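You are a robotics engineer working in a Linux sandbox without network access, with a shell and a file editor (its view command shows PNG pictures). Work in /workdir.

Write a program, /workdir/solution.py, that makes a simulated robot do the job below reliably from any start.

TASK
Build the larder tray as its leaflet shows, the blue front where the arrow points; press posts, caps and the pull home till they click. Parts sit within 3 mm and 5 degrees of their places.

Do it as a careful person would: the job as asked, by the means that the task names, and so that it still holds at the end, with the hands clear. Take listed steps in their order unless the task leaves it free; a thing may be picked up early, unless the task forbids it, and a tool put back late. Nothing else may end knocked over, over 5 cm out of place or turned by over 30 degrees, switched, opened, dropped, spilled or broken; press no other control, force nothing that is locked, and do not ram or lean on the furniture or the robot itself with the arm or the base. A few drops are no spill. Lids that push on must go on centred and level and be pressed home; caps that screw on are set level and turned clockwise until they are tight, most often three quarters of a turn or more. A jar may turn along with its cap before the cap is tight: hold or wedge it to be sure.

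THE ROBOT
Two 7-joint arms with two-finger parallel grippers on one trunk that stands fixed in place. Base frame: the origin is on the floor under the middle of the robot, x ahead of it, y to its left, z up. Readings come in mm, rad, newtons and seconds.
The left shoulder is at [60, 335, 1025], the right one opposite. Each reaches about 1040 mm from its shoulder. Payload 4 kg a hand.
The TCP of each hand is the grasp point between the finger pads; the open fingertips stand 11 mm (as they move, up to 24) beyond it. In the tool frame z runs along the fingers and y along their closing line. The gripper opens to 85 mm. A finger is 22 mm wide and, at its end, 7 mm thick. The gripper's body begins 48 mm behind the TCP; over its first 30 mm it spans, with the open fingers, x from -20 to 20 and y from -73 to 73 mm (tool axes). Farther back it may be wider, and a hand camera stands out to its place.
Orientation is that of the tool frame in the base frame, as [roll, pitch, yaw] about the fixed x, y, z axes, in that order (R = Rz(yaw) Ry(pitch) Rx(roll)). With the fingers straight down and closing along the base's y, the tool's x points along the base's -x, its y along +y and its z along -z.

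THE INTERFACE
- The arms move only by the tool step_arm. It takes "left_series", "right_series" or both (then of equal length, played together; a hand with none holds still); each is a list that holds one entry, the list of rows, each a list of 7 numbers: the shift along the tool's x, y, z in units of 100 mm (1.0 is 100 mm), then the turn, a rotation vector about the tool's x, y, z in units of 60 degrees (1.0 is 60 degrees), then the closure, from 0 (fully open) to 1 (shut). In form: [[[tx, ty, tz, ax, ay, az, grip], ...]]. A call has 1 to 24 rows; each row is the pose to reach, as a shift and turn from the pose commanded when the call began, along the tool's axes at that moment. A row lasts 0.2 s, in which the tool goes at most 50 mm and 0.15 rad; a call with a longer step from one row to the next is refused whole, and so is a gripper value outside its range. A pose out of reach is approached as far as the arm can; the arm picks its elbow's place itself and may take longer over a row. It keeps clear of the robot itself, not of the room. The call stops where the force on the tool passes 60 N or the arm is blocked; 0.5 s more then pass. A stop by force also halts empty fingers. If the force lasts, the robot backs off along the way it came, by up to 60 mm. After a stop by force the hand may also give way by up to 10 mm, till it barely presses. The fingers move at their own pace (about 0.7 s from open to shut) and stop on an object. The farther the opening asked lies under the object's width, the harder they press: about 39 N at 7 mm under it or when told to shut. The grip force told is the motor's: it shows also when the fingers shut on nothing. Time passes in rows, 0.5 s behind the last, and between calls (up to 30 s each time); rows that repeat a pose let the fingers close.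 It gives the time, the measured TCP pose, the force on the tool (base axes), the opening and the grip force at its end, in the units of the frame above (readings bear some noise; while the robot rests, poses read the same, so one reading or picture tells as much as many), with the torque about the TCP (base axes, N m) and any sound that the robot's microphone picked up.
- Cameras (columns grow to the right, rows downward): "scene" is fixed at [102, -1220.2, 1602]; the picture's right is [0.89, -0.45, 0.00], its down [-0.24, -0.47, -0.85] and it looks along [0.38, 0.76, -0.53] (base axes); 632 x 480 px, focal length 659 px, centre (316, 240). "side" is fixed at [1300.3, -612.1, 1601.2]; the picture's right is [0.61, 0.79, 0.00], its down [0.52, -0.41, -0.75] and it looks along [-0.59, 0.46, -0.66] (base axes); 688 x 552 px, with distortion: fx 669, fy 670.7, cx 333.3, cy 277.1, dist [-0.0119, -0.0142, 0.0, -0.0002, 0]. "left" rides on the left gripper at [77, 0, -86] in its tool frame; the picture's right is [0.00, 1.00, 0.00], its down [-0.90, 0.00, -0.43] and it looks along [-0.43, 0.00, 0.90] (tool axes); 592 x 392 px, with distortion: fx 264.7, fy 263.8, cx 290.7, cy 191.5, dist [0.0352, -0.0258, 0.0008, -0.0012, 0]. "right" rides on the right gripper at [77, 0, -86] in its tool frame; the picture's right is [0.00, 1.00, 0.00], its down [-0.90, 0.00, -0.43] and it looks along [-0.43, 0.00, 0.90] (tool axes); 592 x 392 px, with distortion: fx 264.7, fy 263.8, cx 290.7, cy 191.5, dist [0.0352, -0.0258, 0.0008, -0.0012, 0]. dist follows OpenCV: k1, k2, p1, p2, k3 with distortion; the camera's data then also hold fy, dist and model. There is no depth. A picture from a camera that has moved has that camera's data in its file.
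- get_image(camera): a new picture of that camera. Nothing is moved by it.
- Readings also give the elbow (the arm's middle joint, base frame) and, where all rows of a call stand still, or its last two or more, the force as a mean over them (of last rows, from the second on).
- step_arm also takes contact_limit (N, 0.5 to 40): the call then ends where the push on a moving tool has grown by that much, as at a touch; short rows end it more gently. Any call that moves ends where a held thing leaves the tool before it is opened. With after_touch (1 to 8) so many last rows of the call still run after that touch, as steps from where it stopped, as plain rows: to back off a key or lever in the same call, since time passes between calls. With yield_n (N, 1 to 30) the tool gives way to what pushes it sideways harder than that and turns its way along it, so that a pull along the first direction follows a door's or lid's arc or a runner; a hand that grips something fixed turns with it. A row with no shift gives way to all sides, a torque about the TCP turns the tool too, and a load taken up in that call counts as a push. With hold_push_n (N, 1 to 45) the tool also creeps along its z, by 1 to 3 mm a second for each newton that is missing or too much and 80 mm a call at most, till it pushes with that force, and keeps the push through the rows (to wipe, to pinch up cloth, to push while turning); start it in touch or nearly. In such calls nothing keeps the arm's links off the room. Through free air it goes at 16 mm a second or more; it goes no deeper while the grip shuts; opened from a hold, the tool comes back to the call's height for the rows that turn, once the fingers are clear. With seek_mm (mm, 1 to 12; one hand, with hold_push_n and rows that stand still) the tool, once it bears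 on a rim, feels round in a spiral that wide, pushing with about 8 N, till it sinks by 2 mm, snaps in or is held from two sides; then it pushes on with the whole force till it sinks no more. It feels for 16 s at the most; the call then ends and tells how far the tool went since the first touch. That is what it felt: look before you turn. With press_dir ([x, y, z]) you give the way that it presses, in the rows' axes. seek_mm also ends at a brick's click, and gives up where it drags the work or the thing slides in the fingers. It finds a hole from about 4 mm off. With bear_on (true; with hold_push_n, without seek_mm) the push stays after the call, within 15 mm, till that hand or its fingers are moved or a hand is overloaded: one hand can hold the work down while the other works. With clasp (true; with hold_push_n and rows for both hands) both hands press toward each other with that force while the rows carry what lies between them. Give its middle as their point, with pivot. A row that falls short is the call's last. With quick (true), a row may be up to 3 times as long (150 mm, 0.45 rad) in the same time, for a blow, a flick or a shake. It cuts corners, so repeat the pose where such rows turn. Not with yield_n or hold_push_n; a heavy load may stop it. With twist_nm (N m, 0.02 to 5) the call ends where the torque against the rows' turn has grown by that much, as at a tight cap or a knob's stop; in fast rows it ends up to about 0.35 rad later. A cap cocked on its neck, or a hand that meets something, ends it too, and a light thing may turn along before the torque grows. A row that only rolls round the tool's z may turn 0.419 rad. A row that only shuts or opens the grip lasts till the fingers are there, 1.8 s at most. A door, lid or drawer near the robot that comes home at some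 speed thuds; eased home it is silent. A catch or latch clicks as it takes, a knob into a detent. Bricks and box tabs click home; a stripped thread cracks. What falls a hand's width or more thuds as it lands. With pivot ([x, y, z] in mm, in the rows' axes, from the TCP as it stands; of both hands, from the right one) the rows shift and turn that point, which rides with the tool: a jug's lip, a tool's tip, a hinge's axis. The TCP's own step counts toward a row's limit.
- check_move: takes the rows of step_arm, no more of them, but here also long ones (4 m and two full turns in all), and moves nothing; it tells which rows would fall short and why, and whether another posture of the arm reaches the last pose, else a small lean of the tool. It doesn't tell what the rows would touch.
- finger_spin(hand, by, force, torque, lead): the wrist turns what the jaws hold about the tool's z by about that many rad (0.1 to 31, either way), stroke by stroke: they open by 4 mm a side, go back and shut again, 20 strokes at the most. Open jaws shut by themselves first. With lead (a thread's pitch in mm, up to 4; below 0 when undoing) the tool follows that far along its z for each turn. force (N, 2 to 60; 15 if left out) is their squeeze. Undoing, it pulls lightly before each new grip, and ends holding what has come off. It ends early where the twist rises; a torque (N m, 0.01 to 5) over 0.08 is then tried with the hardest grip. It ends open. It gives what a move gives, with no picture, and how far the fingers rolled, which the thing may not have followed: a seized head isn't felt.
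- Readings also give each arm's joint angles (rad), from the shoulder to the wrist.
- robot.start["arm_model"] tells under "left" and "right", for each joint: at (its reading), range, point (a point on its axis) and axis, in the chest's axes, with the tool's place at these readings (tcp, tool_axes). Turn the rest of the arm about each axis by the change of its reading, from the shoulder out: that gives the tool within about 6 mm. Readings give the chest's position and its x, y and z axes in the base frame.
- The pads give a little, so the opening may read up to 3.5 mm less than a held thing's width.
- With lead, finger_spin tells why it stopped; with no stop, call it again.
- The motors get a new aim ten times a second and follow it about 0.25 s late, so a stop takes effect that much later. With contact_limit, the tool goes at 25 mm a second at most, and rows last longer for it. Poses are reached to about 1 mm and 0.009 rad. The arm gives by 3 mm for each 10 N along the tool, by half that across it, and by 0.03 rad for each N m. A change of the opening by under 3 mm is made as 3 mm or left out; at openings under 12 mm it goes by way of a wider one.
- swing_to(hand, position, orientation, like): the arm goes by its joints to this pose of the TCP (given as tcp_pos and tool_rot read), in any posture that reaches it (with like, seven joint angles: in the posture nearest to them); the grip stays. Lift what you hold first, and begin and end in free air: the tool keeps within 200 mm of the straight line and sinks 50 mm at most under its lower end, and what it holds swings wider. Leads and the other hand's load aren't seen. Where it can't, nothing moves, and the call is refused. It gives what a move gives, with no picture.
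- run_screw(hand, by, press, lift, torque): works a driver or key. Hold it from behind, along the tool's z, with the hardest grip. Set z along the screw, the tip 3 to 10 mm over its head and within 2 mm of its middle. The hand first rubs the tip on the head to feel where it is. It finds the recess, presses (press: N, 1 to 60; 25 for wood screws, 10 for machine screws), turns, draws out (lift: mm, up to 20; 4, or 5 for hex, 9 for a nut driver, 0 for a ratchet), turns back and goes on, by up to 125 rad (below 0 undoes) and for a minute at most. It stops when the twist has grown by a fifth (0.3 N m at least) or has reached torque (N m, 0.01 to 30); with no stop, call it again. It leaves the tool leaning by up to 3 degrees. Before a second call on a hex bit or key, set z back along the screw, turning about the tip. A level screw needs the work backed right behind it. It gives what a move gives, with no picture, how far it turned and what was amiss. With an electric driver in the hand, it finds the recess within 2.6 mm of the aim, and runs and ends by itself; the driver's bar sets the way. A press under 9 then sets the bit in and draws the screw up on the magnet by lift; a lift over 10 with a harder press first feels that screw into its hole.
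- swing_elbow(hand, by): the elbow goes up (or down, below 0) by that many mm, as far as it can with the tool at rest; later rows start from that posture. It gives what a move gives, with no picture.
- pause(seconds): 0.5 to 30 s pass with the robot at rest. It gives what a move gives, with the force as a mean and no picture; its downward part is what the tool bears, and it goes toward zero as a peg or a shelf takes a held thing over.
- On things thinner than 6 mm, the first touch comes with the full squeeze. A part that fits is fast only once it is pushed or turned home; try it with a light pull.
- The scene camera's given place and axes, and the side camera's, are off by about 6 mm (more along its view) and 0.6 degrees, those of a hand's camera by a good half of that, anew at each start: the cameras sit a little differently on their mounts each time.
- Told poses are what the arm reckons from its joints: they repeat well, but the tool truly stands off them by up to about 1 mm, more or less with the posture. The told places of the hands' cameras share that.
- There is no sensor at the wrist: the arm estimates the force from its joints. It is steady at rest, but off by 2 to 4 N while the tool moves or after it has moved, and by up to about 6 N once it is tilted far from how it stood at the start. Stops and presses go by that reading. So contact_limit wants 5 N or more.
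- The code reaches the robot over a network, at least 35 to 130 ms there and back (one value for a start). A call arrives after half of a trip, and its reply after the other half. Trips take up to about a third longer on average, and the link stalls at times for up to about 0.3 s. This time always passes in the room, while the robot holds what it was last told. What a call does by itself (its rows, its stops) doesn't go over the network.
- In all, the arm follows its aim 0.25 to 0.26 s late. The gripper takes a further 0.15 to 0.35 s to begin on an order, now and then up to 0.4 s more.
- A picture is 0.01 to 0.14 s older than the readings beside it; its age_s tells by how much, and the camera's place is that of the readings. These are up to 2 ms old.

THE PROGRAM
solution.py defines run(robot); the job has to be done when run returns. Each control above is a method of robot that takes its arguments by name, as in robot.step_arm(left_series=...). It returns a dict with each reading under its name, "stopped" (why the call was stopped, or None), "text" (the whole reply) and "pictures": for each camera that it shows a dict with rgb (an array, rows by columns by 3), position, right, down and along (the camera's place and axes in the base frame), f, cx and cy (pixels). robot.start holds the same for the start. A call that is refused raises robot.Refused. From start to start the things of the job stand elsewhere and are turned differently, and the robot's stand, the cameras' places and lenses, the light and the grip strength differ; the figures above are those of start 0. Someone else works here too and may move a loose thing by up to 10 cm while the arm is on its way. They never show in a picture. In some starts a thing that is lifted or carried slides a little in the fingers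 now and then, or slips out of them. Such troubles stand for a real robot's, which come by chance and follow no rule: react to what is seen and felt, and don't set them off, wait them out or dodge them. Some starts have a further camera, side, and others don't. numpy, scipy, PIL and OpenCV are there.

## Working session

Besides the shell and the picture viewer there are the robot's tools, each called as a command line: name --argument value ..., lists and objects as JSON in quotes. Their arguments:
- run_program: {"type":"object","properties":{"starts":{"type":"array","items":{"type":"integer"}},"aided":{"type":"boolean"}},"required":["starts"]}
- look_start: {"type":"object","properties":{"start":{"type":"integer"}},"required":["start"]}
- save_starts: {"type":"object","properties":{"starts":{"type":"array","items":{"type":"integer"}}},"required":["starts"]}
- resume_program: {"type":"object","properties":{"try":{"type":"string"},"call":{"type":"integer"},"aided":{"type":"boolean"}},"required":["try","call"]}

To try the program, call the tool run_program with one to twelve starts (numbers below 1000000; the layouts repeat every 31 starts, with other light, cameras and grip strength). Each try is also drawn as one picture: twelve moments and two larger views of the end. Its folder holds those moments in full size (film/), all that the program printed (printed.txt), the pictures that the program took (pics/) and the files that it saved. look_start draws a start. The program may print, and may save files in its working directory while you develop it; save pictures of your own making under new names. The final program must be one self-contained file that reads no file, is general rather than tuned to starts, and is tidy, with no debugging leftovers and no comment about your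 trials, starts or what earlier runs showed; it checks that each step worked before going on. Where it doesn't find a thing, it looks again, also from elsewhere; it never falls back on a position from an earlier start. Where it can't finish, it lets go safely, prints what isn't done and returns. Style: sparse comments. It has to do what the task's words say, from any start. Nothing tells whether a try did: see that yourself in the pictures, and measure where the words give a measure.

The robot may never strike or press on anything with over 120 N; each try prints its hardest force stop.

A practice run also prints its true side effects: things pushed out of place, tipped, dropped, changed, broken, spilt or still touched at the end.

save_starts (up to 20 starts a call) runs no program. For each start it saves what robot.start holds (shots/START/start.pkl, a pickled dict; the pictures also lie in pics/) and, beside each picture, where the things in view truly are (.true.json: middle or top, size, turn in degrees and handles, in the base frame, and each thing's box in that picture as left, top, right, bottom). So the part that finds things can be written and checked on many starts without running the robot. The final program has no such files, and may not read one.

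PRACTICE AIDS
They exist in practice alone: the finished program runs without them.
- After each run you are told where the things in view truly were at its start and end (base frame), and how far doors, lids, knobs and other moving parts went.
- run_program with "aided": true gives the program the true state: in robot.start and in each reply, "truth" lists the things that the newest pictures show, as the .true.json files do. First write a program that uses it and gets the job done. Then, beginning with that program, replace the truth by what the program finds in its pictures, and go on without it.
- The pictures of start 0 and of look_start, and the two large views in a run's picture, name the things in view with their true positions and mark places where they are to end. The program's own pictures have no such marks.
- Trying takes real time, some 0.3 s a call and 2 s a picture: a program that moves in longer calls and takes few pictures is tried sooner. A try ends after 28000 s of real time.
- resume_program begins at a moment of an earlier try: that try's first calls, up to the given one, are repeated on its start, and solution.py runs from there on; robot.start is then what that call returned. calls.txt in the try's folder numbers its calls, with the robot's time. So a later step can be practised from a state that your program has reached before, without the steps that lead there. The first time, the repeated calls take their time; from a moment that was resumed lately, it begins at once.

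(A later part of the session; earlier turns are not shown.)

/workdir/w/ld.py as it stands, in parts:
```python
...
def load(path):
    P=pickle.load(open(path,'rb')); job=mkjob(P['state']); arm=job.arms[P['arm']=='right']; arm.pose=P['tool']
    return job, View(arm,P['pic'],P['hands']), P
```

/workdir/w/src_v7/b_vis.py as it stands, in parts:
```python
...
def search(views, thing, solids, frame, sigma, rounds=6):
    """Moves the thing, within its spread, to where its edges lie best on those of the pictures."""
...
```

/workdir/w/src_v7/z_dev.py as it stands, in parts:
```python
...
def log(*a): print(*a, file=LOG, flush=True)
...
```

run_program --starts '[2001,2002,2003]' --aided true

```text
start 2001: the program ran to its end; ended at 1086 s after 765 calls; force stops 0; side effects: none; picture: runs/035_start2001/film.png
truly, at the start (base frame, mm): side pane middle [695.0, 340.0, 785.0], turned 0.0 degrees; gallery rail middle [695.0, 185.0, 770.0], turned 0.0 degrees; side pane middle [695.0, 290.0, 785.0], turned 0.0 degrees; gallery rail middle [695.0, 137.0, 770.0], turned 0.0 degrees; front panel middle [763.0, -498.0, 803.0], turned -90.0 degrees; back panel middle [763.0, -446.0, 803.0], turned -90.0 degrees; long divider middle [695.0, 238.0, 781.0], turned 0.0 degrees; cross divider middle [763.0, -394.0, 781.0], turned -90.0 degrees; cross divider middle [763.0, -342.0, 781.0], turned -90.0 degrees; corner post middle [625.0, -321.0, 811.0], turned -90.0 degrees; post cap middle [572.0, -17.0, 758.0], turned -44.0 degrees; corner post middle [625.0, -377.0, 811.0], turned -90.0 degrees; post cap middle [519.0, -369.0, 753.0], turned 84.0 degrees; corner post middle [625.0, -433.0, 811.0], turned -90.0 degrees; post cap middle [554.0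, -237.0, 758.0], turned 159.0 degrees; corner post middle [625.0, -489.0, 811.0], turned -90.0 degrees
truly, at the end (base frame, mm): side pane middle [624.0, -80.0, 797.0], turned -90.0 degrees; gallery rail middle [804.0, -79.0, 854.0], turned 90.0 degrees; side pane middle [805.0, -81.0, 797.0], turned 90.0 degrees; gallery rail middle [624.0, -80.0, 854.0], turned -90.0 degrees; front panel middle [716.0, 69.0, 815.0], turned -90.0 degrees; back panel middle [715.0, -230.0, 815.0], turned -90.0 degrees; long divider middle [714.0, -80.0, 788.0], turned -90.0 degrees; cross divider middle [714.0, -30.0, 788.0], turned -90.0 degrees; cross divider middle [714.0, -130.0, 788.0], turned -90.0 degrees; corner post middle [805.0, 69.0, 814.0], turned -1.0 degrees; post cap middle [625.0, 70.0, 870.0], turned 0.0 degrees; corner post middle [804.0, -231.0, 814.0], turned 0.0 degrees; post cap middle [805.0, 69.0, 870.0], turned 90.0 degrees; corner post middle [625.0, 70.0, 814.0], turned -91.0 degrees; post cap middle [804.0, -231.0, 870.0], turned 180.0 degrees; corner post middle [624.0, -230.0, 814.0], turned -90.0 degrees
  fit[740] t=1056 pull q=0.85/0.42 moved[-0.36 -0.11 -0.46 -0.18  6.06 -0.04] seat[-0.74  1.68 27.13 -0.29  6.38  0.38] 
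The tray is built.
end 765 1392

start 2002: the program ran to its end; ended at 1450 s after 952 calls; force stops 0; side effects: none; picture: runs/035_start2002/film.png
truly, at the start (base frame, mm): side pane middle [695.0, 490.0, 785.0], turned 0.0 degrees; gallery rail middle [695.0, 335.0, 770.0], turned 0.0 degrees; side pane middle [695.0, 440.0, 785.0], turned 0.0 degrees; gallery rail middle [695.0, 287.0, 770.0], turned 0.0 degrees; front panel middle [763.0, -348.0, 803.0], turned -90.0 degrees; back panel middle [763.0, -296.0, 803.0], turned -90.0 degrees; long divider middle [695.0, 388.0, 781.0], turned 0.0 degrees; cross divider middle [763.0, -244.0, 781.0], turned -90.0 degrees; cross divider middle [763.0, -192.0, 781.0], turned -90.0 degrees; corner post middle [625.0, -171.0, 811.0], turned -90.0 degrees; post cap middle [536.0, -179.0, 758.0], turned 102.0 degrees; corner post middle [625.0, -227.0, 811.0], turned -90.0 degrees; post cap middle [576.0, -6.0, 758.0], turned -43.0 degrees; corner post middle [625.0, -283.0, 811.0], turned -90.0 degrees; post cap middle [560.0, -286.0, 758.0], turned -90.0 degrees; corner post middle [625.0, -339.0, 811.0], turned -90.0 degrees
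truly, at the end (base frame, mm): side pane middle [624.0, 70.0, 797.0], turned -90.0 degrees; gallery rail middle [804.0, 71.0, 854.0], turned -90.0 degrees; side pane middle [805.0, 72.0, 797.0], turned 90.0 degrees; gallery rail middle [625.0, 70.0, 854.0], turned -90.0 degrees; front panel middle [715.0, 221.0, 815.0], turned -90.0 degrees; back panel middle [715.0, -79.0, 815.0], turned -90.0 degrees; long divider middle [715.0, 71.0, 788.0], turned -90.0 degrees; cross divider middle [715.0, 121.0, 788.0], turned -90.0 degrees; cross divider middle [715.0, 21.0, 788.0], turned -90.0 degrees; corner post middle [804.0, 221.0, 814.0], turned 0.0 degrees; post cap middle [624.0, 220.0, 870.0], turned 90.0 degrees; corner post middle [805.0, -79.0, 814.0], turned -179.0 degrees; post cap middle [804.0, 221.0, 870.0], turned 0.0 degrees; corner post middle [624.0, 220.0, 814.0], turned -90.0 degrees; post cap middle [805.0, -79.0, 870.0], turned -90.0 degrees; corner post middle [625.0, -80.0, 814.0], turned -89.0 degrees
   [144] stopped in row 4 (left hand): the held thing left the tool; the commanded pose is now the measured one
Setback: post 2 slipped out of the fingers
  settle[165] post 2 0.80 shares [0.79 0.62 0.8  0.63] odds 0.66 at [ -97. -236.   10.] up [ 1.   -0.01 -0.  ] gap 0.3 moved 2 true[-0.23 -1.38  0.81] yaw 1.0 tilt 90
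   [372] stopped in row 4 (right hand): the held thing left the tool; the commanded pose is now the measured one
Setback: cross divider 2 slipped out of the fingers
  settle[394] cross divider 2 0.95 shares [0.95 0.83 0.95 0.83] odds 0.73 at [  53. -314.   12.] up [0. 0. 1.] gap 0.2 moved 3 true[-0.31 -0.06  1.16] yaw -90.0 tilt 0
   [450] stopped in row 5 (left hand): the held thing left the tool; the commanded pose is now the measured one
Setback: side pane 1 slipped out of the fingers
  settle[472] side pane 1 0.99 shares [0.99 0.99 0.99 0.99] odds 0.75 at [-18. 392.  14.] up [0.   0.9  0.44] gap -3.4 moved 1 true[ 0.28 -1.17  1.61] yaw 0.0 tilt 64
  rescue side pane 1: left cost 81/44 w 6/24 roll 35 dir [ 0.75 -0.04 -0.66] patch [134.   0.  -3.] strain [42. 51. 24.] drag [0. 0. 0.] (23s)
  fit[491] t=769 side pane 1 q=0.88/0.96 moved[ 1.04 -0.03 -9.15  0.53 -1.87  0.24]  true[-0.99  2.9  -0.55] yaw 22.0 tilt 86
  handed[498] to right w 6 cost 17 goal True
  fit[531] t=826 side pane 2 q=0.91/0.00 moved[ 1.33  4.63 -0.08  0.    0.    0.04]  true[-1.59 -2.76  0.25] yaw 0.0 tilt 5
Setback: the wrist could not carry rail 1 from there
  settle[658] rail 1 0.93 shares [0.93 0.93 0.93 0.93] odds 0.56 at [-20. 264.   1.] up [-0.    0.01  1.  ] gap -1.1 moved 9 true[ 0.39 -0.45  1.22] yaw 0.0 tilt 0
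  fit[687] t=1074 rail 1 q=0.86/0.62 moved[ 0.32  0.75 -0.07  4.14  0.01  0.1 ] seat[ 0.24  1.01 -0.07  4.14  0.01  0.08] true[-0.1  -0.43  0.26] yaw -90.0 tilt 0
Setback: rail 1 does not sit right
  settle[710] rail 1 0.91 shares [0.91 0.9  0.91 0.9 ] odds 0.47 at [90. -0. 84.] up [-0. -0.  1.] gap -2.0 moved 2 true[ 0.43 -0.25  1.88] yaw -90.0 tilt 0
  fit[927] t=1418 pull q=0.83/0.21 moved[ 1.05  0.03  0.23 -0.01  4.36  0.07] seat[ 0.5  -0.54 27.24 -0.03  4.59  0.22] 
  fit[940] t=1430 pull q=0.82/0.54 moved[-0.76  0.49  0.35 -1.15  2.78 -0.06] seat[-0.82 -0.07  0.35 -1.15  2.78  0.1 ] 
The tray is built.
end 952 1938

start 2003: the program ran to its end; ended at 3503 s after 1481 calls; force stops 0; side effects: none; picture: runs/035_start2003/film.png
truly, at the start (base frame, mm): side pane middle [695.0, 440.0, 785.0], turned 0.0 degrees; gallery rail middle [695.0, 285.0, 770.0], turned 0.0 degrees; side pane middle [695.0, 390.0, 785.0], turned 0.0 degrees; gallery rail middle [695.0, 237.0, 770.0], turned 0.0 degrees; front panel middle [763.0, -398.0, 803.0], turned -90.0 degrees; back panel middle [763.0, -346.0, 803.0], turned -90.0 degrees; long divider middle [695.0, 338.0, 781.0], turned 0.0 degrees; cross divider middle [763.0, -294.0, 781.0], turned -90.0 degrees; cross divider middle [763.0, -242.0, 781.0], turned -90.0 degrees; corner post middle [625.0, -221.0, 811.0], turned -90.0 degrees; post cap middle [563.0, -60.0, 758.0], turned 127.0 degrees; corner post middle [625.0, -277.0, 811.0], turned -90.0 degrees; post cap middle [576.0, -335.0, 758.0], turned 28.0 degrees; corner post middle [625.0, -333.0, 811.0], turned -90.0 degrees; post cap middle [532.0, -163.0, 758.0], turned 114.0 degrees; corner post middle [625.0, -389.0, 811.0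], turned -90.0 degrees
truly, at the end (base frame, mm): side pane middle [757.0, 548.0, 785.0], turned -1.0 degrees; gallery rail middle [754.0, 401.0, 770.0], turned -5.0 degrees; side pane middle [755.0, 498.0, 785.0], turned -1.0 degrees; gallery rail middle [755.0, 379.0, 770.0], turned -3.0 degrees; front panel middle [806.0, -287.0, 803.0], turned -91.0 degrees; back panel middle [807.0, -235.0, 803.0], turned -91.0 degrees; long divider middle [754.0, 446.0, 781.0], turned -1.0 degrees; cross divider middle [810.0, -187.0, 781.0], turned -91.0 degrees; cross divider middle [811.0, -135.0, 781.0], turned -91.0 degrees; corner post middle [936.0, 58.0, 814.0], turned -117.0 degrees; post cap middle [613.0, 49.0, 758.0], turned 126.0 degrees; corner post middle [666.0, 189.0, 814.0], turned 64.0 degrees; post cap middle [620.0, -226.0, 758.0], turned 26.0 degrees; corner post middle [670.0, -223.0, 811.0], turned -92.0 degrees; post cap middle [580.0, -53.0, 758.0], turned 113.0 degrees; corner post middle [610.0, -274.0, 772.0], turned -94.0 degrees
8.] up [-1.   -0.02 -0.03] gap -13.6 moved 5 
Setback: post 2 is lost
  settle[1175] post 2 0.00 shares [0.75 0.52 0.75 0.39] odds 0.50 at [-109. -289.    5.] up [-0.98  0.02  0.17] gap -8.7 moved 4 true[-5.6   0.04 -0.55] yaw -94.0 tilt 100
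  settle[1196] post 2 0.30 shares [0.3  0.29 0.27 0.31] odds 0.49 at [ -89. -272.   31.] up [-0.12  0.8   0.59] gap -4.4 moved 5 
  settle[1214] post 2 0.00 shares [0.16 0.19 0.17 0.16] odds 0.45 at [  47. -297.   61.] up [-0.88  0.47  0.05] gap 11.8 moved 14 
  settle[1236] post 2 0.29 shares [0.29 0.24 0.25 0.29] odds 0.59 at [ 188. -167.  207.] up [-0.93 -0.06 -0.35] gap 0.6 moved 12 
  settle[1256] post 2 0.00 shares [0.25 0.24 0.25 0.25] odds 0.62 at [ 194. -301.  196.] up [-0.03 -0.06  1.  ] gap -6.5 moved 1 
  settle[1276] post 2 0.22 shares [0.22 0.22 0.22 0.21] odds 0.45 at [-26. 392.  66.] up [0.42 0.88 0.24] gap 5.1 moved 6 
  settle[1299] post 2 0.00 shares [0.4  0.39 0.43 0.4 ] odds 0.66 at [  2. 368.  20.] up [ 0.23 -0.97 -0.02] gap -10.6 moved 18 
  settle[1317] post 2 0.00 shares [0.37 0.37 0.35 0.35] odds 0.39 at [ 74. 377.  22.] up [-0.37 -0.93 -0.02] gap -10.2 moved 14 
Setback: post 2 is lost
  settle[1337] post 2 0.00 shares [0.47 0.58 0.77 0.58] odds 0.54 at [-108. -289.    6.] up [-0.01 -0.99  0.17] gap -7.2 moved 18 true[-10.92   0.62  -1.12] yaw -94.0 tilt 100
  settle[1361] post 2 0.30 shares [0.29 0.3  0.3  0.3 ] odds 0.44 at [ -91. -269.   37.] up [ 0.13 -0.74  0.66] gap -2.3 moved 2 
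  settle[1379] post 2 0.00 shares [0.27 0.29 0.3  0.29] odds 0.53 at [ 160. -231.  142.] up [0.26 0.8  0.53] gap 16.7 moved 5 
  settle[1402] post 2 0.30 shares [0.3  0.27 0.3  0.27] odds 0.68 at [183. -87. 223.] up [ 0.97 -0.02  0.23] gap 2.4 moved 6 
  settle[1420] post 2 0.33 shares [0.29 0.33 0.32 0.32] odds 0.53 at [ 187. -289.  200.] up [-0.01  0.32 -0.95] gap -0.7 moved 2 
  settle[1440] post 2 0.00 shares [0.33 0.33 0.32 0.29] odds 0.65 at [ 22. 378.  20.] up [-0.9   0.42  0.04] gap -11.0 moved 14 
  settle[1461] post 2 0.00 shares [0.37 0.3  0.29 0.31] odds 0.52 at [ 58. 376.  26.] up [ 0.98 -0.18 -0.03] gap -9.9 moved 9 
  settle[1479] post 2 0.00 shares [0.33 0.34 0.33 0.34] odds 0.42 at [ 60. 372.  36.] up [-0.11  0.99 -0.12] gap -14.4 moved 4 
Setback: post 2 is lost
Stopped: too many setbacks in one step
Not done: post 2, post 3, post 4, long divider, cross divider 1, cross divider 2, side pane 1, side pane 2, back panel, front panel, rail 1, rail 2, cap 1, cap 2, cap 3, cap 4, pull
end 1481 4217
```

```bash
cd /workdir/runs/035_start2003; grep -v "guess\|heard: snap" log.txt | cut -c1-230 | head -60
```

```text
[714.49  19.81 767.41] 0.032391598349060025 [array([-0.37,  0.78, -1.85]), array([-0.3 ,  0.27,  6.76])]
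  cap[42-51] spot [-184. -181.  -12.] q [0.84] [-183.08 -182.85   -9.87] up [-0.    0.01  1.  ] true[0.48 0.15 0.46] yaw 114.0 tilt 0
  cap[51-62] spot [-153.  -78.  -12.] q [0.84] [-152.08  -80.16   -9.8 ] up [0.01 0.01 1.  ] true[0.54 0.44 0.39] yaw 127.0 tilt 0
  cap[62-73] spot [-149. -296.  -12.] q [0.8] [-149.65 -297.05   -9.48] up [0.02 0.01 1.  ] 
  cap[73-84] spot [-139. -355.  -12.] q [0.87] [-139.39 -354.84   -9.69] up [-0.   -0.02  1.  ] true[0.7  0.12 0.28] yaw 28.0 tilt 0
  plan cap 1: right cost 10/0 w 27/36 roll 0 dir [ 0.31  0.13 -0.94] patch [0. 0. 2.] strain [-5.  5.  5.] drag None (0s)
  plan cap 2: right cost 9/0 w 27/36 roll 0 dir [ 0.26  0.19 -0.95] patch [0. 0. 2.] strain [-16.  16.  10.] drag None (0s)
  plan cap 3: left cost 8/0 w 27/36 roll 0 dir [ 0.31 -0.1  -0.95] patch [0. 0. 2.] strain [-58.  61.  31.] drag None (0s)
  plan cap 4: right cost 9/0 w 27/36 roll 0 dir [ 0.3   0.17 -0.94] patch [0. 0. 2.] strain [-12.  17.  33.] drag None (0s)
== post 1 call 84 t=123.8 real=109 robot=90
  plan post 1: left cost 6/2 w 26/35 roll 0 dir [ 0.   -0.42 -0.91] patch [ 0.  0. 33.] strain [-59.  67.  38.] drag None (0s)
  fit[90] t=138 post 1 q=0.73/0.91 moved[ 0.07 -0.25 -0.15  0.    0.   -0.27]  true[0.3  0.49 0.24] yaw -90.0 tilt 0
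  fit[102] t=155 post 1 q=0.68/0.98 moved[-0.43  0.27  1.59  0.8   0.38 -0.05] seat[-0.47  0.73 25.04  0.99  0.09 -0.34] true[ 0.04 -0.35  0.06] yaw 0.0 tilt 0
  fit[107] t=161 post 1 q=0.67/0.97 moved[ 0.25 -2.43 -3.62 -2.67  0.05 -0.09] seat[-0.29 -2.13  1.43 -2.37  0.14  0.07] true[-0.05  0.24  2.7 ] yaw 0.0 tilt 1
  fit[112] t=166 post 1 q=0.77/0.98 moved[ 0.38  0.65  0.87  0.07 -0.04 -0.58] seat[-0.05  0.21  0.87  0.07 -0.04 -0.68] true[ 0.75 -0.29  0.21] yaw -1.0 tilt 0
== post 2 call 122 t=179.3 real=200 robot=176
  plan post 2: right cost 10/0 w 26/35 roll 0 dir [-0.    0.34 -0.94] patch [ 0.  0. 32.] strain [-53.  61.  85.] drag None (0s)
  fit[128] t=188 post 2 q=0.76/0.97 moved[ 0.08  0.05 -1.72 -0.    0.    0.52]  true[0.26 0.2  1.81] yaw -90.0 tilt 0
  fit[141] t=207 post 2 q=0.64/0.98 moved[ 0.35 -0.28  2.32  0.09 -0.02  0.09] seat[-0.17  0.26 25.76  0.09 -0.32 -0.05] true[ 0.45 -0.17  0.33] yaw 180.0 tilt 0
  fit[146] t=212 post 2 q=0.62/0.97 moved[ 0.11  0.09  0.08 -0.09 -0.13 -0.11] seat[ 0.03  0.07  4.93 -0.    0.05 -0.12] true[ 0.39  0.41 -0.84] yaw 180.0 tilt 0
  fit[151] t=218 post 2 q=0.64/0.98 moved[ 0.21  0.15  1.02  0.01 -0.27  0.17] seat[ 0.17  0.14  1.02  0.01 -0.27  0.21] true[0.32 0.34 0.06] yaw 180.0 tilt 0
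   [160] right hand out of reach, approached as far as the arm can: row 6 (row 6: joint 7 at its end (1 is at the shoulder); short by 6.0 mm and 0.0 rad)
  setback at call 160
the right arm was stopped (out of reach) move < press < mount < mount < persist < build < build
== setback call 160 t=229.8 real=279 robot=251
  settle[184] post 2 0.61 shares [0.75 0.61 0.75 0.6 ] odds 0.24 at [  90. -150.   52.] up [ 0.  0. -1.] gap -4.5 moved 11 true[ 0.01  0.08 -5.4 ] yaw 180.0 tilt 0
  settle[204] post 2 0.58 shares [0.55 0.75 0.58 0.75] odds 0.37 at [  90. -150.   52.] up [-0.  0. -1.] gap -4.0 moved 5 true[ 0.22 -0.23 -5.89] yaw 180.0 tilt 0
  settle[227] post 2 0.64 shares [0.75 0.64 0.75 0.63] odds 0.30 at [  90. -150.   52.] up [-0. -0. -1.] gap -4.6 moved 1 true[ 0.03  0.14 -5.39] yaw 180.0 tilt 0
  settle[245] post 2 0.61 shares [0.71 0.61 0.72 0.61] odds 0.29 at [  90. -150.   52.] up [ 0.01 -0.01 -1.  ] gap -4.2 moved 6 true[ 0.4   0.09 -5.81] yaw 180.0 tilt 0
  settle[267] post 2 0.00 shares [0.7  0.56 0.7  0.54] odds 0.29 at [  90. -150.   51.] up [-0. -0. -1.] gap -5.1 moved 5 true[-0.13  0.42 -4.89] yaw 180.0 tilt 0
  settle[287] post 2 0.59 shares [0.72 0.59 0.72 0.59] odds 0.24 at [  90. -150.   52.] up [ 0.  0. -1.] gap -4.7 moved 1 true[ 0.43 -0.25 -5.28] yaw 180.0 tilt 0
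  settle[310] post 2 0.55 shares [0.67 0.55 0.68 0.54] odds 0.29 at [  90. -150.   52.] up [-0.01 -0.   -1.  ] gap -4.4 moved 0 true[ 0.33 -0.2  -5.61] yaw 180.0 tilt 0
  settle[333] post 2 0.60 shares [0.72 0.6  0.72 0.6 ] odds 0.35 at [  90. -150.   52.] up [ 0.01  0.   -1.  ] gap -4.5 moved 1 true[ 0.72 -0.01 -5.43] yaw 180.0 tilt 0
  settle[355] post 2 0.64 shares [0.64 0.77 0.66 0.77] odds 0.28 at [  90. -150.   52.] up [-0.  0. -1.] gap -4.3 moved 6 true[-0.16 -0.15 -5.63] yaw 180.0 tilt 0
== post 2 call 355 t=690.3 real=820 robot=538
  plan post 2: none
  rescue post 2: left cost 6/5 w 26/37 roll -0 dir [ 0.79 -0.01 -0.62] patch [ 3. -0. -0.] strain [-15.  36.  25.] drag [ 0. -0.  0.] (17s)
  fit[361] t=730 post 2 q=0.52/0.96 moved[ 1.64  0.27  0.48  0.1   0.08 -0.45] seat[   1.05   -0.48   97.99 -179.7    -0.25    0.13] true[ 1.73 -0.05 -4.91] yaw 180.0 tilt 0
   [366] stopped in row 2 (left hand): the force on the tool changed by as much as was asked; the commanded pose now lies on the row's line, as far along as the tool got
  setback at call 369
post 2 is stuck pick < mount < mount < persist < build < build < run
== setback call 369 t=741.6 real=874 robot=574
  settle[390] post 2 0.75 shares [0.75 0.58 0.75 0.59] odds 0.31 at [  92. -151.   57.] up [ 0.03 -0.    1.  ] gap 0.0 moved 2 true[-0.08  0.47 -2.07] yaw -180.0 tilt 2
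== post 2 call 390 t=771.7 real=924 robot=594
  plan post 2: right cost 0/0 w 26/35 roll 0 dir [ 0.34 -0.02 -0.94] patch [ 0.  0. 32.] strain [-57.  58.  12.] drag None (0s)
  fit[397] t=809 post 2 q=0.73/0.71 moved[ 0.16 -0.01 -0.34 -0.02 -0.23 -0.05] seat[ 2.58  0.07  9.83 -0.04 -1.66 -0.19] true[-0.09  0.45 -1.72] yaw -180.0 tilt 2
   [403] stopped in row 3 (right hand): the force on the tool changed by as much as was asked; the commanded pose now lies on the row's line, as far along as the tool got
  setback at call 406
post 2 is stuck pick < mount < mount < persist < build < build < run
== setback call 406 t=820.3 real=958 robot=628
  settle[426] post 2 0.75 shares [0.75 0.59 0.75 0.59] odds 0.42 at [  91. -150.   57.] up [-0.03 -0.    1.  ] gap 0.0 moved 2 true[-0.15 -0.5  -2.07] yaw -180.0 tilt 2
== post 2 call 426 t=845.6 real=1004 robot=643
  plan post 2: left cost 6/6 w 26/35 roll 0 dir [ 0.64 -0.02 -0.77] patch [ 0.  0. 33.] strain [-41.  50.  23.] drag None (0s)
  fit[432] t=875 post 2 q=0.77/0.79 moved[-0.02  0.67 -0.15  0.07 -0.12 -0.05] seat[-1.81  1.2  10.02  0.03  1.34 -0.36] true[ 0.47 -0.37 -1.92] yaw -180.0 tilt 2
  setback at call 440
the left arm was stopped (stopped in row 4 (left hand): the arm was blocked; the commanded pose is now the measured one) move < try_travel < travel < place < place < bring < mount
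== setback call 440 t=884.4 real=1043 robot=681
  fit[447] t=895 post 2 q=0.73/0.00 moved[ 2.64  0.77 -0.78  1.7  -0.55  0.8 ]  true[-0.55  0.07  0.81] yaw 90.0 tilt 2
  fit[450] t=898 post 2 q=0.41/0.00 moved[-1.58 -6.33 30.83  0.27 -0.26  0.01]  true[ 0.5  -0.43  0.76] yaw 90.0 tilt 1
  setback at call 451
```

View /workdir/runs/035_start2003/film.png

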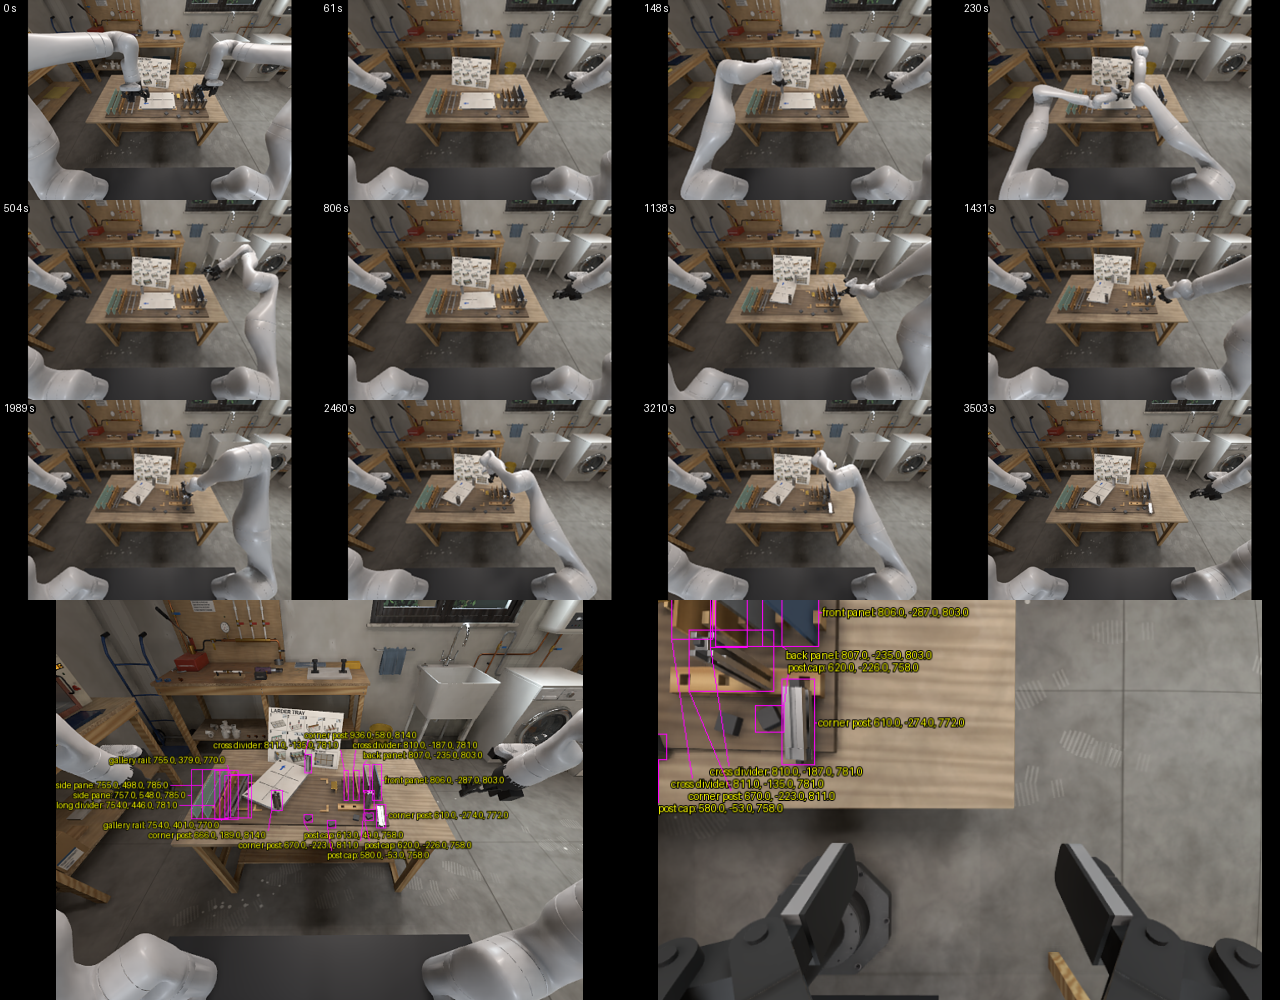

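```bash
cd /workdir/runs/035_start2003; awk '$1>=129 && $1<=163' moves.txt | grep " r " | cut -c1-200; grep -c snap log.txt; grep -n snap log.txt | head; echo; for r in ../03[1-5]*; do awk -v r=$r '/^== /{s=$0} /heard: snap/{print r, s}' $r/log.txt | cut -d' ' -f1,3,4 | sort | uniq -c | awk '{printf "%s:%s%s ", $1,$3,$4} END {print ""}'; done
```

```text
130 189.7 step_arm r 2 p [625.0, -279.3, 878.0] f [-0.5, -0.5, -2.0] w 34.9 0.0 q [ 0.36  0.92  0.93  1.33  2.12 -1.46 -0.89] e [ 380 -219 1274] 
131 191.6 step_arm r 5 p [625.1, -279.2, 848.5] f [-0.1, -1.1, -0.8] w 34.9 0.0 q [ 0.35  0.96  0.91  1.36  2.09 -1.41 -0.86] e [ 389 -218 1262] 
132 192.7 step_arm r 1 p [625.0, -279.2, 848.5] f [-0.2, -1.1, -0.7] w 25.9 43.3 q [ 0.35  0.96  0.91  1.36  2.09 -1.41 -0.86] e [ 389 -218 1262] 
133 193.9 step_arm r 3 p [625.0, -279.2, 848.5] f [-0.3, -1.2, -0.7] w 25.9 42.8 q [ 0.35  0.96  0.91  1.36  2.09 -1.41 -0.86] e [ 389 -218 1262] 
134 195.7 step_arm r 4 p [625.1, -278.6, 876.2] f [0.5, -0.3, -3.0] w 25.9 43.2 q [ 0.36  0.92  0.92  1.33  2.12 -1.45 -0.89] e [ 380 -220 1275] 
136 199.9 step_arm r 17 p [803.0, -129.3, 876.2] f [0.6, -1.7, -2.4] w 25.9 42.2 q [ 0.67  1.31  1.51  0.8   1.76 -1.37 -3.  ] e [ 387  -87 1129] 
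142 209.2 step_arm r 2 p [802.8, -130.4, 874.6] f [0.5, -1.7, -2.6] w 25.9 42.7 q [ 0.67  1.31  1.5   0.8   1.75 -1.36 -3.  ] e [ 388  -87 1129] 
143 210.6 step_arm r 4 p [803.5, -129.5, 862.6] f [-0.2, -0.6, -1.7] w 25.9 42.9 q [ 0.67  1.32  1.5   0.82  1.75 -1.34 -2.99] e [ 388  -85 1123] 
144 212.3 step_arm r 6 p [802.9, -130.2, 855.3] f [-0.5, -1.0, -1.9] w 25.9 42.9 q [ 0.67  1.33  1.49  0.83  1.74 -1.33 -2.98] e [ 387  -83 1119] 
147 215.2 step_arm r 5 p [802.9, -130.2, 851.8] f [-1.3, -0.6, 1.0] w 25.9 42.5 q [ 0.68  1.33  1.49  0.83  1.74 -1.33 -2.98] e [ 387  -82 1117] 
148 216.4 step_arm r 1 p [802.6, -130.0, 849.2] f [-0.6, -0.8, -1.8] w 35.2 0.1 q [ 0.68  1.34  1.49  0.84  1.74 -1.32 -2.97] e [ 387  -81 1116] 
149 217.9 step_arm r 5 p [802.5, -129.9, 899.7] f [0.3, -0.6, -1.7] w 35.2 0.0 q [ 0.65  1.27  1.51  0.76  1.78 -1.4  -3.02] e [ 388  -94 1143] 
152 219.9 step_arm r 1 p [802.4, -129.9, 899.2] f [0.5, -0.6, -1.8] w 0.0 31.2 q [ 0.65  1.27  1.51  0.76  1.78 -1.4  -3.02] e [ 388  -94 1143] 
154 221.1 step_arm r 3 p [806.6, -130.2, 923.1] f [1.1, -1.7, -2.3] w 0.0 31.7 q [ 0.62  1.26  1.57  0.69  1.73 -1.46 -3.06] e [ 395 -105 1146] 
155 222.4 step_arm r 4 p [806.8, -130.3, 899.9] f [0.8, -0.9, -1.7] w 0.0 31.6 q [ 0.64  1.29  1.57  0.73  1.73 -1.42 -3.03] e [ 393  -97 1134] 
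156 224.0 step_arm r 5 p [805.9, -130.0, 897.3] f [0.8, -1.2, 7.2] w 0.0 32.9 q [ 0.64  1.3   1.56  0.72  1.73 -1.43 -3.03] e [ 394  -98 1133] 
157 225.3 step_arm r 4 p [806.3, -130.0, 897.3] f [1.0, -1.3, 7.3] w 0.0 33.2 q [ 0.63  1.29  1.56  0.71  1.73 -1.43 -3.04] e [ 395 -100 1133] 
158 226.7 step_arm r 4 p [805.8, -129.8, 897.3] f [1.1, -0.7, 7.3] w 0.0 32.8 q [ 0.64  1.29  1.55  0.73  1.73 -1.42 -3.03] e [ 393  -97 1134] 
159 228.0 step_arm r 4 p [806.6, -130.2, 896.2] f [1.8, -0.7, 6.2] w 0.0 33.1 q [ 0.63  1.29  1.55  0.72  1.74 -1.42 -3.04] e [ 395 -100 1134] heard: snap
160 229.8 step_arm r 7 p [806.2, -130.9, 931.6] f [0.8, -1.4, -2.0] w 0.0 32.0 q [ 0.61  1.28  1.68  0.66  1.64 -1.52 -3.06] e [ 399 -107 1138] right hand out of reach, approached as far as the arm ca
2
16:   [121] heard: snap
23:   [159] heard: snap

4:hand-overcall 
1:post1 1:post2 1:post3 1:post4 
1:cap1 1:cap2 1:cap3 1:cap4 
1:post1 1:post3 1:pullcall 
1:cap1 1:cap2 1:cap3 1:cap4 1:post1 1:post2 1:post3 1:post4 1:pullcall 
1:cap1 1:cap2 1:cap3 1:cap4 1:post1 1:post2 1:post3 1:post4 1:pullcall 
1:post1 1:post2 
```

```bash
cd /workdir/runs; python3 - <<'E'
import glob,re,numpy as np
for f in sorted(glob.glob('03[1-5]*/moves.txt'))+sorted(glob.glob('027*/moves.txt')):
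    Q=np.array([[float(x) for x in re.search(r'q \[(.*?)\]',l)[1].split()] for l in open(f) if ' q [' in l])
    print(f,len(Q),abs(Q).max(0),[(abs(Q[:,6])>t).sum() for t in (2.2,2.6,2.9)], [(abs(Q[:,5])>t).sum() for t in (1.9,2.0,2.05)])
import pickle
print(pickle.load(open('/workdir/shots/0/start.pkl','rb'))['arm_model']['right']['range'])
E
grep -h "wrist could not" -B3 035_start2002/log.txt | cut -c1-330
```

```text
031_start2/moves.txt 397 [1.58 1.52 1.76 2.37 2.35 1.7  2.81] [np.int64(10), np.int64(2), np.int64(0)] [np.int64(0), np.int64(0), np.int64(0)]
032_start1/moves.txt 363 [1.53 1.65 2.08 2.34 2.38 1.77 3.  ] [np.int64(21), np.int64(2), np.int64(1)] [np.int64(0), np.int64(0), np.int64(0)]
033_start1/moves.txt 414 [1.64 1.46 1.72 2.34 2.73 1.75 2.93] [np.int64(4), np.int64(2), np.int64(1)] [np.int64(0), np.int64(0), np.int64(0)]
034_start0/moves.txt 413 [1.96 1.52 1.84 2.37 2.7  1.77 3.06] [np.int64(19), np.int64(4), np.int64(2)] [np.int64(0), np.int64(0), np.int64(0)]
035_start2001/moves.txt 447 [1.61 1.65 1.72 2.35 2.76 1.66 3.05] [np.int64(27), np.int64(21), np.int64(3)] [np.int64(0), np.int64(0), np.int64(0)]
035_start2002/moves.txt 538 [1.7  1.54 1.72 2.46 2.49 1.71 2.79] [np.int64(6), np.int64(2), np.int64(0)] [np.int64(0), np.int64(0), np.int64(0)]
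035_start2003/moves.txt 589 [2.08 1.53 2.61 2.35 3.   1.88 3.06] [np.int64(30), np.int64(22), np.int64(21)] [np.int64(0), np.int64(0), np.int64(0)]
027_start1003/moves.txt 437 [1.68 1.72 1.51 2.34 2.51 1.67 2.77] [np.int64(7), np.int64(1), np.int64(0)] [np.int64(0), np.int64(0), np.int64(0)]
027_start1007/moves.txt 209 [1.59 1.55 1.61 2.37 2.33 1.7  2.7 ] [np.int64(5), np.int64(2), np.int64(0)] [np.int64(0), np.int64(0), np.int64(0)]
027_start1013/moves.txt 452 [1.65 1.58 1.63 2.29 2.49 1.75 2.77] [np.int64(8), np.int64(3), np.int64(0)] [np.int64(0), np.int64(0), np.int64(0)]
[[-3.05433, 3.05433], [-2.19911, 2.19911], [-3.05433, 3.05433], [0.03491, 2.53073], [-3.05433, 3.05433], [-2.04204, 2.04204], [-3.05433, 3.05433]]
  fit[631] t=966 rail 1 q=0.94/0.88 moved[-1.42  0.2  -0.12  0.    0.   -0.09]  true[ 1.12 -0.33  0.3 ] yaw 0.0 tilt 0
   [632] check: left hand would fall short: row 6, 7, 8, 9, 10, 11 (row 6: joint 7 at its end (1 is at the shoulder); short by 17.0 mm and 0.105 rad; another posture of the arm reaches the last pose)
  setback at call 635
the wrist could not carry rail 1 from there pick < mount < mount < persist < build < build < run
```

```bash
cd /workdir/runs; awk '$1>=84 && $1<=129' 035_start2003/moves.txt | grep " r " | cut -c1-170 | sed 's/ f \[[^]]*\]//'; python3 - <<'E'
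import glob,re,numpy as np
for f in ['035_start2001','035_start2002','027_start1003','027_start1013']:
    marks=[(int(m[2]),m[1]) for m in (re.match(r'== (.*) call (\d+)',l) for l in open(f+'/log.txt')) if m]
    seen={}
    for l in open(f+'/moves.txt'):
        if ' q [' not in l: continue
        q=np.array([float(x) for x in re.search(r'q \[(.*?)\]',l)[1].split()]); n=int(l.split()[0])
        if abs(q[6])>2.4 or abs(q[4])>2.4:
            k=([m[1] for m in marks if m[0]<n] or ['pre'])[-1]; seen.setdefault((k,l.split()[3]),[]).append((n,q))
    for k,v in seen.items(): print(f,k,len(v),max(v,key=lambda x:abs(x[1][6])))
E
```

```text
86 130.9 step_arm r 9 p [479.2, -490.3, 1045.3] w 85.1 0.1 q [-0.78  0.1  -0.29  1.86 -0.23  0.81  0.62] e [  85 -363 1444] 
100 155.1 step_arm r 20 p [694.6, 170.5, 857.2] w 85.1 0.2 q [ 1.48  1.53  1.29  1.23 -0.17  0.27 -1.34] e [ 108   88 1036] 
125 184.1 step_arm r 1 p [694.4, 170.4, 857.5] w 34.9 0.0 q [ 1.48  1.53  1.29  1.23 -0.17  0.27 -1.34] e [ 108   88 1037] 
127 188.2 step_arm r 14 p [623.7, -279.9, 908.6] w 34.9 0.1 q [ 0.36  0.89  0.95  1.31  2.14 -1.5  -0.93] e [ 371 -222 1288] 
035_start2001 ('pre', 'l') 1 (1, array([ 0.28,  0.62, -0.45,  0.97,  0.25,  1.6 ,  2.49]))
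035_start2001 ('pre', 'r') 6 (68, array([-0.63,  1.  , -1.03,  1.65, -2.52, -0.93,  3.05]))
035_start2001 ('post 2', 'r') 22 (163, array([-0.02,  0.99, -0.57,  0.76, -2.54, -1.15,  2.75]))
035_start2001 ('post 3', 'r') 1 (167, array([-1.55,  0.67, -1.72,  1.84, -2.32, -1.04,  2.78]))
035_start2001 ('post 3', 'l') 1 (182, array([-0.09,  0.96,  0.2 ,  2.09, -1.86,  1.39,  3.  ]))
035_start2001 ('side pane 2', 'r') 1 (401, array([ 0.84,  0.98, -0.47,  1.65,  1.55,  1.66, -2.6 ]))
035_start2001 ('cap 3', 'r') 1 (644, array([ 0.85,  0.94, -0.5 ,  1.9 ,  1.95,  1.49, -2.65]))
035_start2001 ('cap 4', 'l') 1 (684, array([ 1.02,  0.95, -0.29,  1.7 ,  2.06,  1.18, -2.55]))
035_start2002 ('pre', 'l') 1 (1, array([-0.01,  0.35, -0.67,  1.48,  0.22,  1.4 ,  2.47]))
035_start2002 ('pre', 'r') 2 (3, array([-0.35,  0.52, -0.99,  1.41,  0.43,  1.44,  2.51]))
035_start2002 ('post 4', 'l') 1 (260, array([ 0.9 ,  1.06, -0.44,  1.85,  1.98,  1.49, -2.73]))
035_start2002 ('hand-over', 'l') 2 (498, array([-0.88,  0.13, -1.69,  1.68, -2.42, -0.92,  0.36]))
035_start2002 ('rail 1', 'l') 1 (634, array([-1.56,  0.66, -1.72,  1.85, -2.33, -1.02,  2.79]))
035_start2002 ('cap 3', 'r') 1 (837, array([ 0.88,  0.99, -0.5 ,  1.72,  2.14,  1.31, -2.48]))
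027_start1003 ('pre', 'l') 1 (1, array([-0.09,  0.52, -0.69,  1.37,  0.33,  1.36,  2.54]))
027_start1003 ('pre', 'r') 2 (3, array([-0.57,  0.6 , -1.22,  1.58,  0.57,  1.37,  2.42]))
027_start1003 ('post 4', 'l') 1 (206, array([ 0.99,  1.03, -0.3 ,  1.85,  1.93,  1.39, -2.77]))
027_start1003 ('cap 3', 'r') 1 (641, array([ 0.94,  0.96, -0.4 ,  1.73,  2.1 ,  1.25, -2.52]))
027_start1013 ('pre', 'r') 2 (3, array([ 0.57,  0.4 ,  1.17,  1.58, -0.37,  1.41, -2.51]))
027_start1013 ('side pane 2', 'r') 1 (406, array([ 0.81,  0.92, -0.41,  1.81,  1.55,  1.58, -2.7 ]))
027_start1013 ('rail 2', 'r') 1 (547, array([ 0.8 ,  0.94, -0.58,  1.79,  1.54,  1.75, -2.69]))
027_start1013 ('cap 3', 'l') 1 (651, array([ 0.62,  0.94, -0.66,  2.17,  2.08,  1.64, -2.77]))
027_start1013 ('pull', 'l') 1 (757, array([ 0.85,  0.9 , -0.33,  1.75,  1.74,  1.4 , -2.56]))
```

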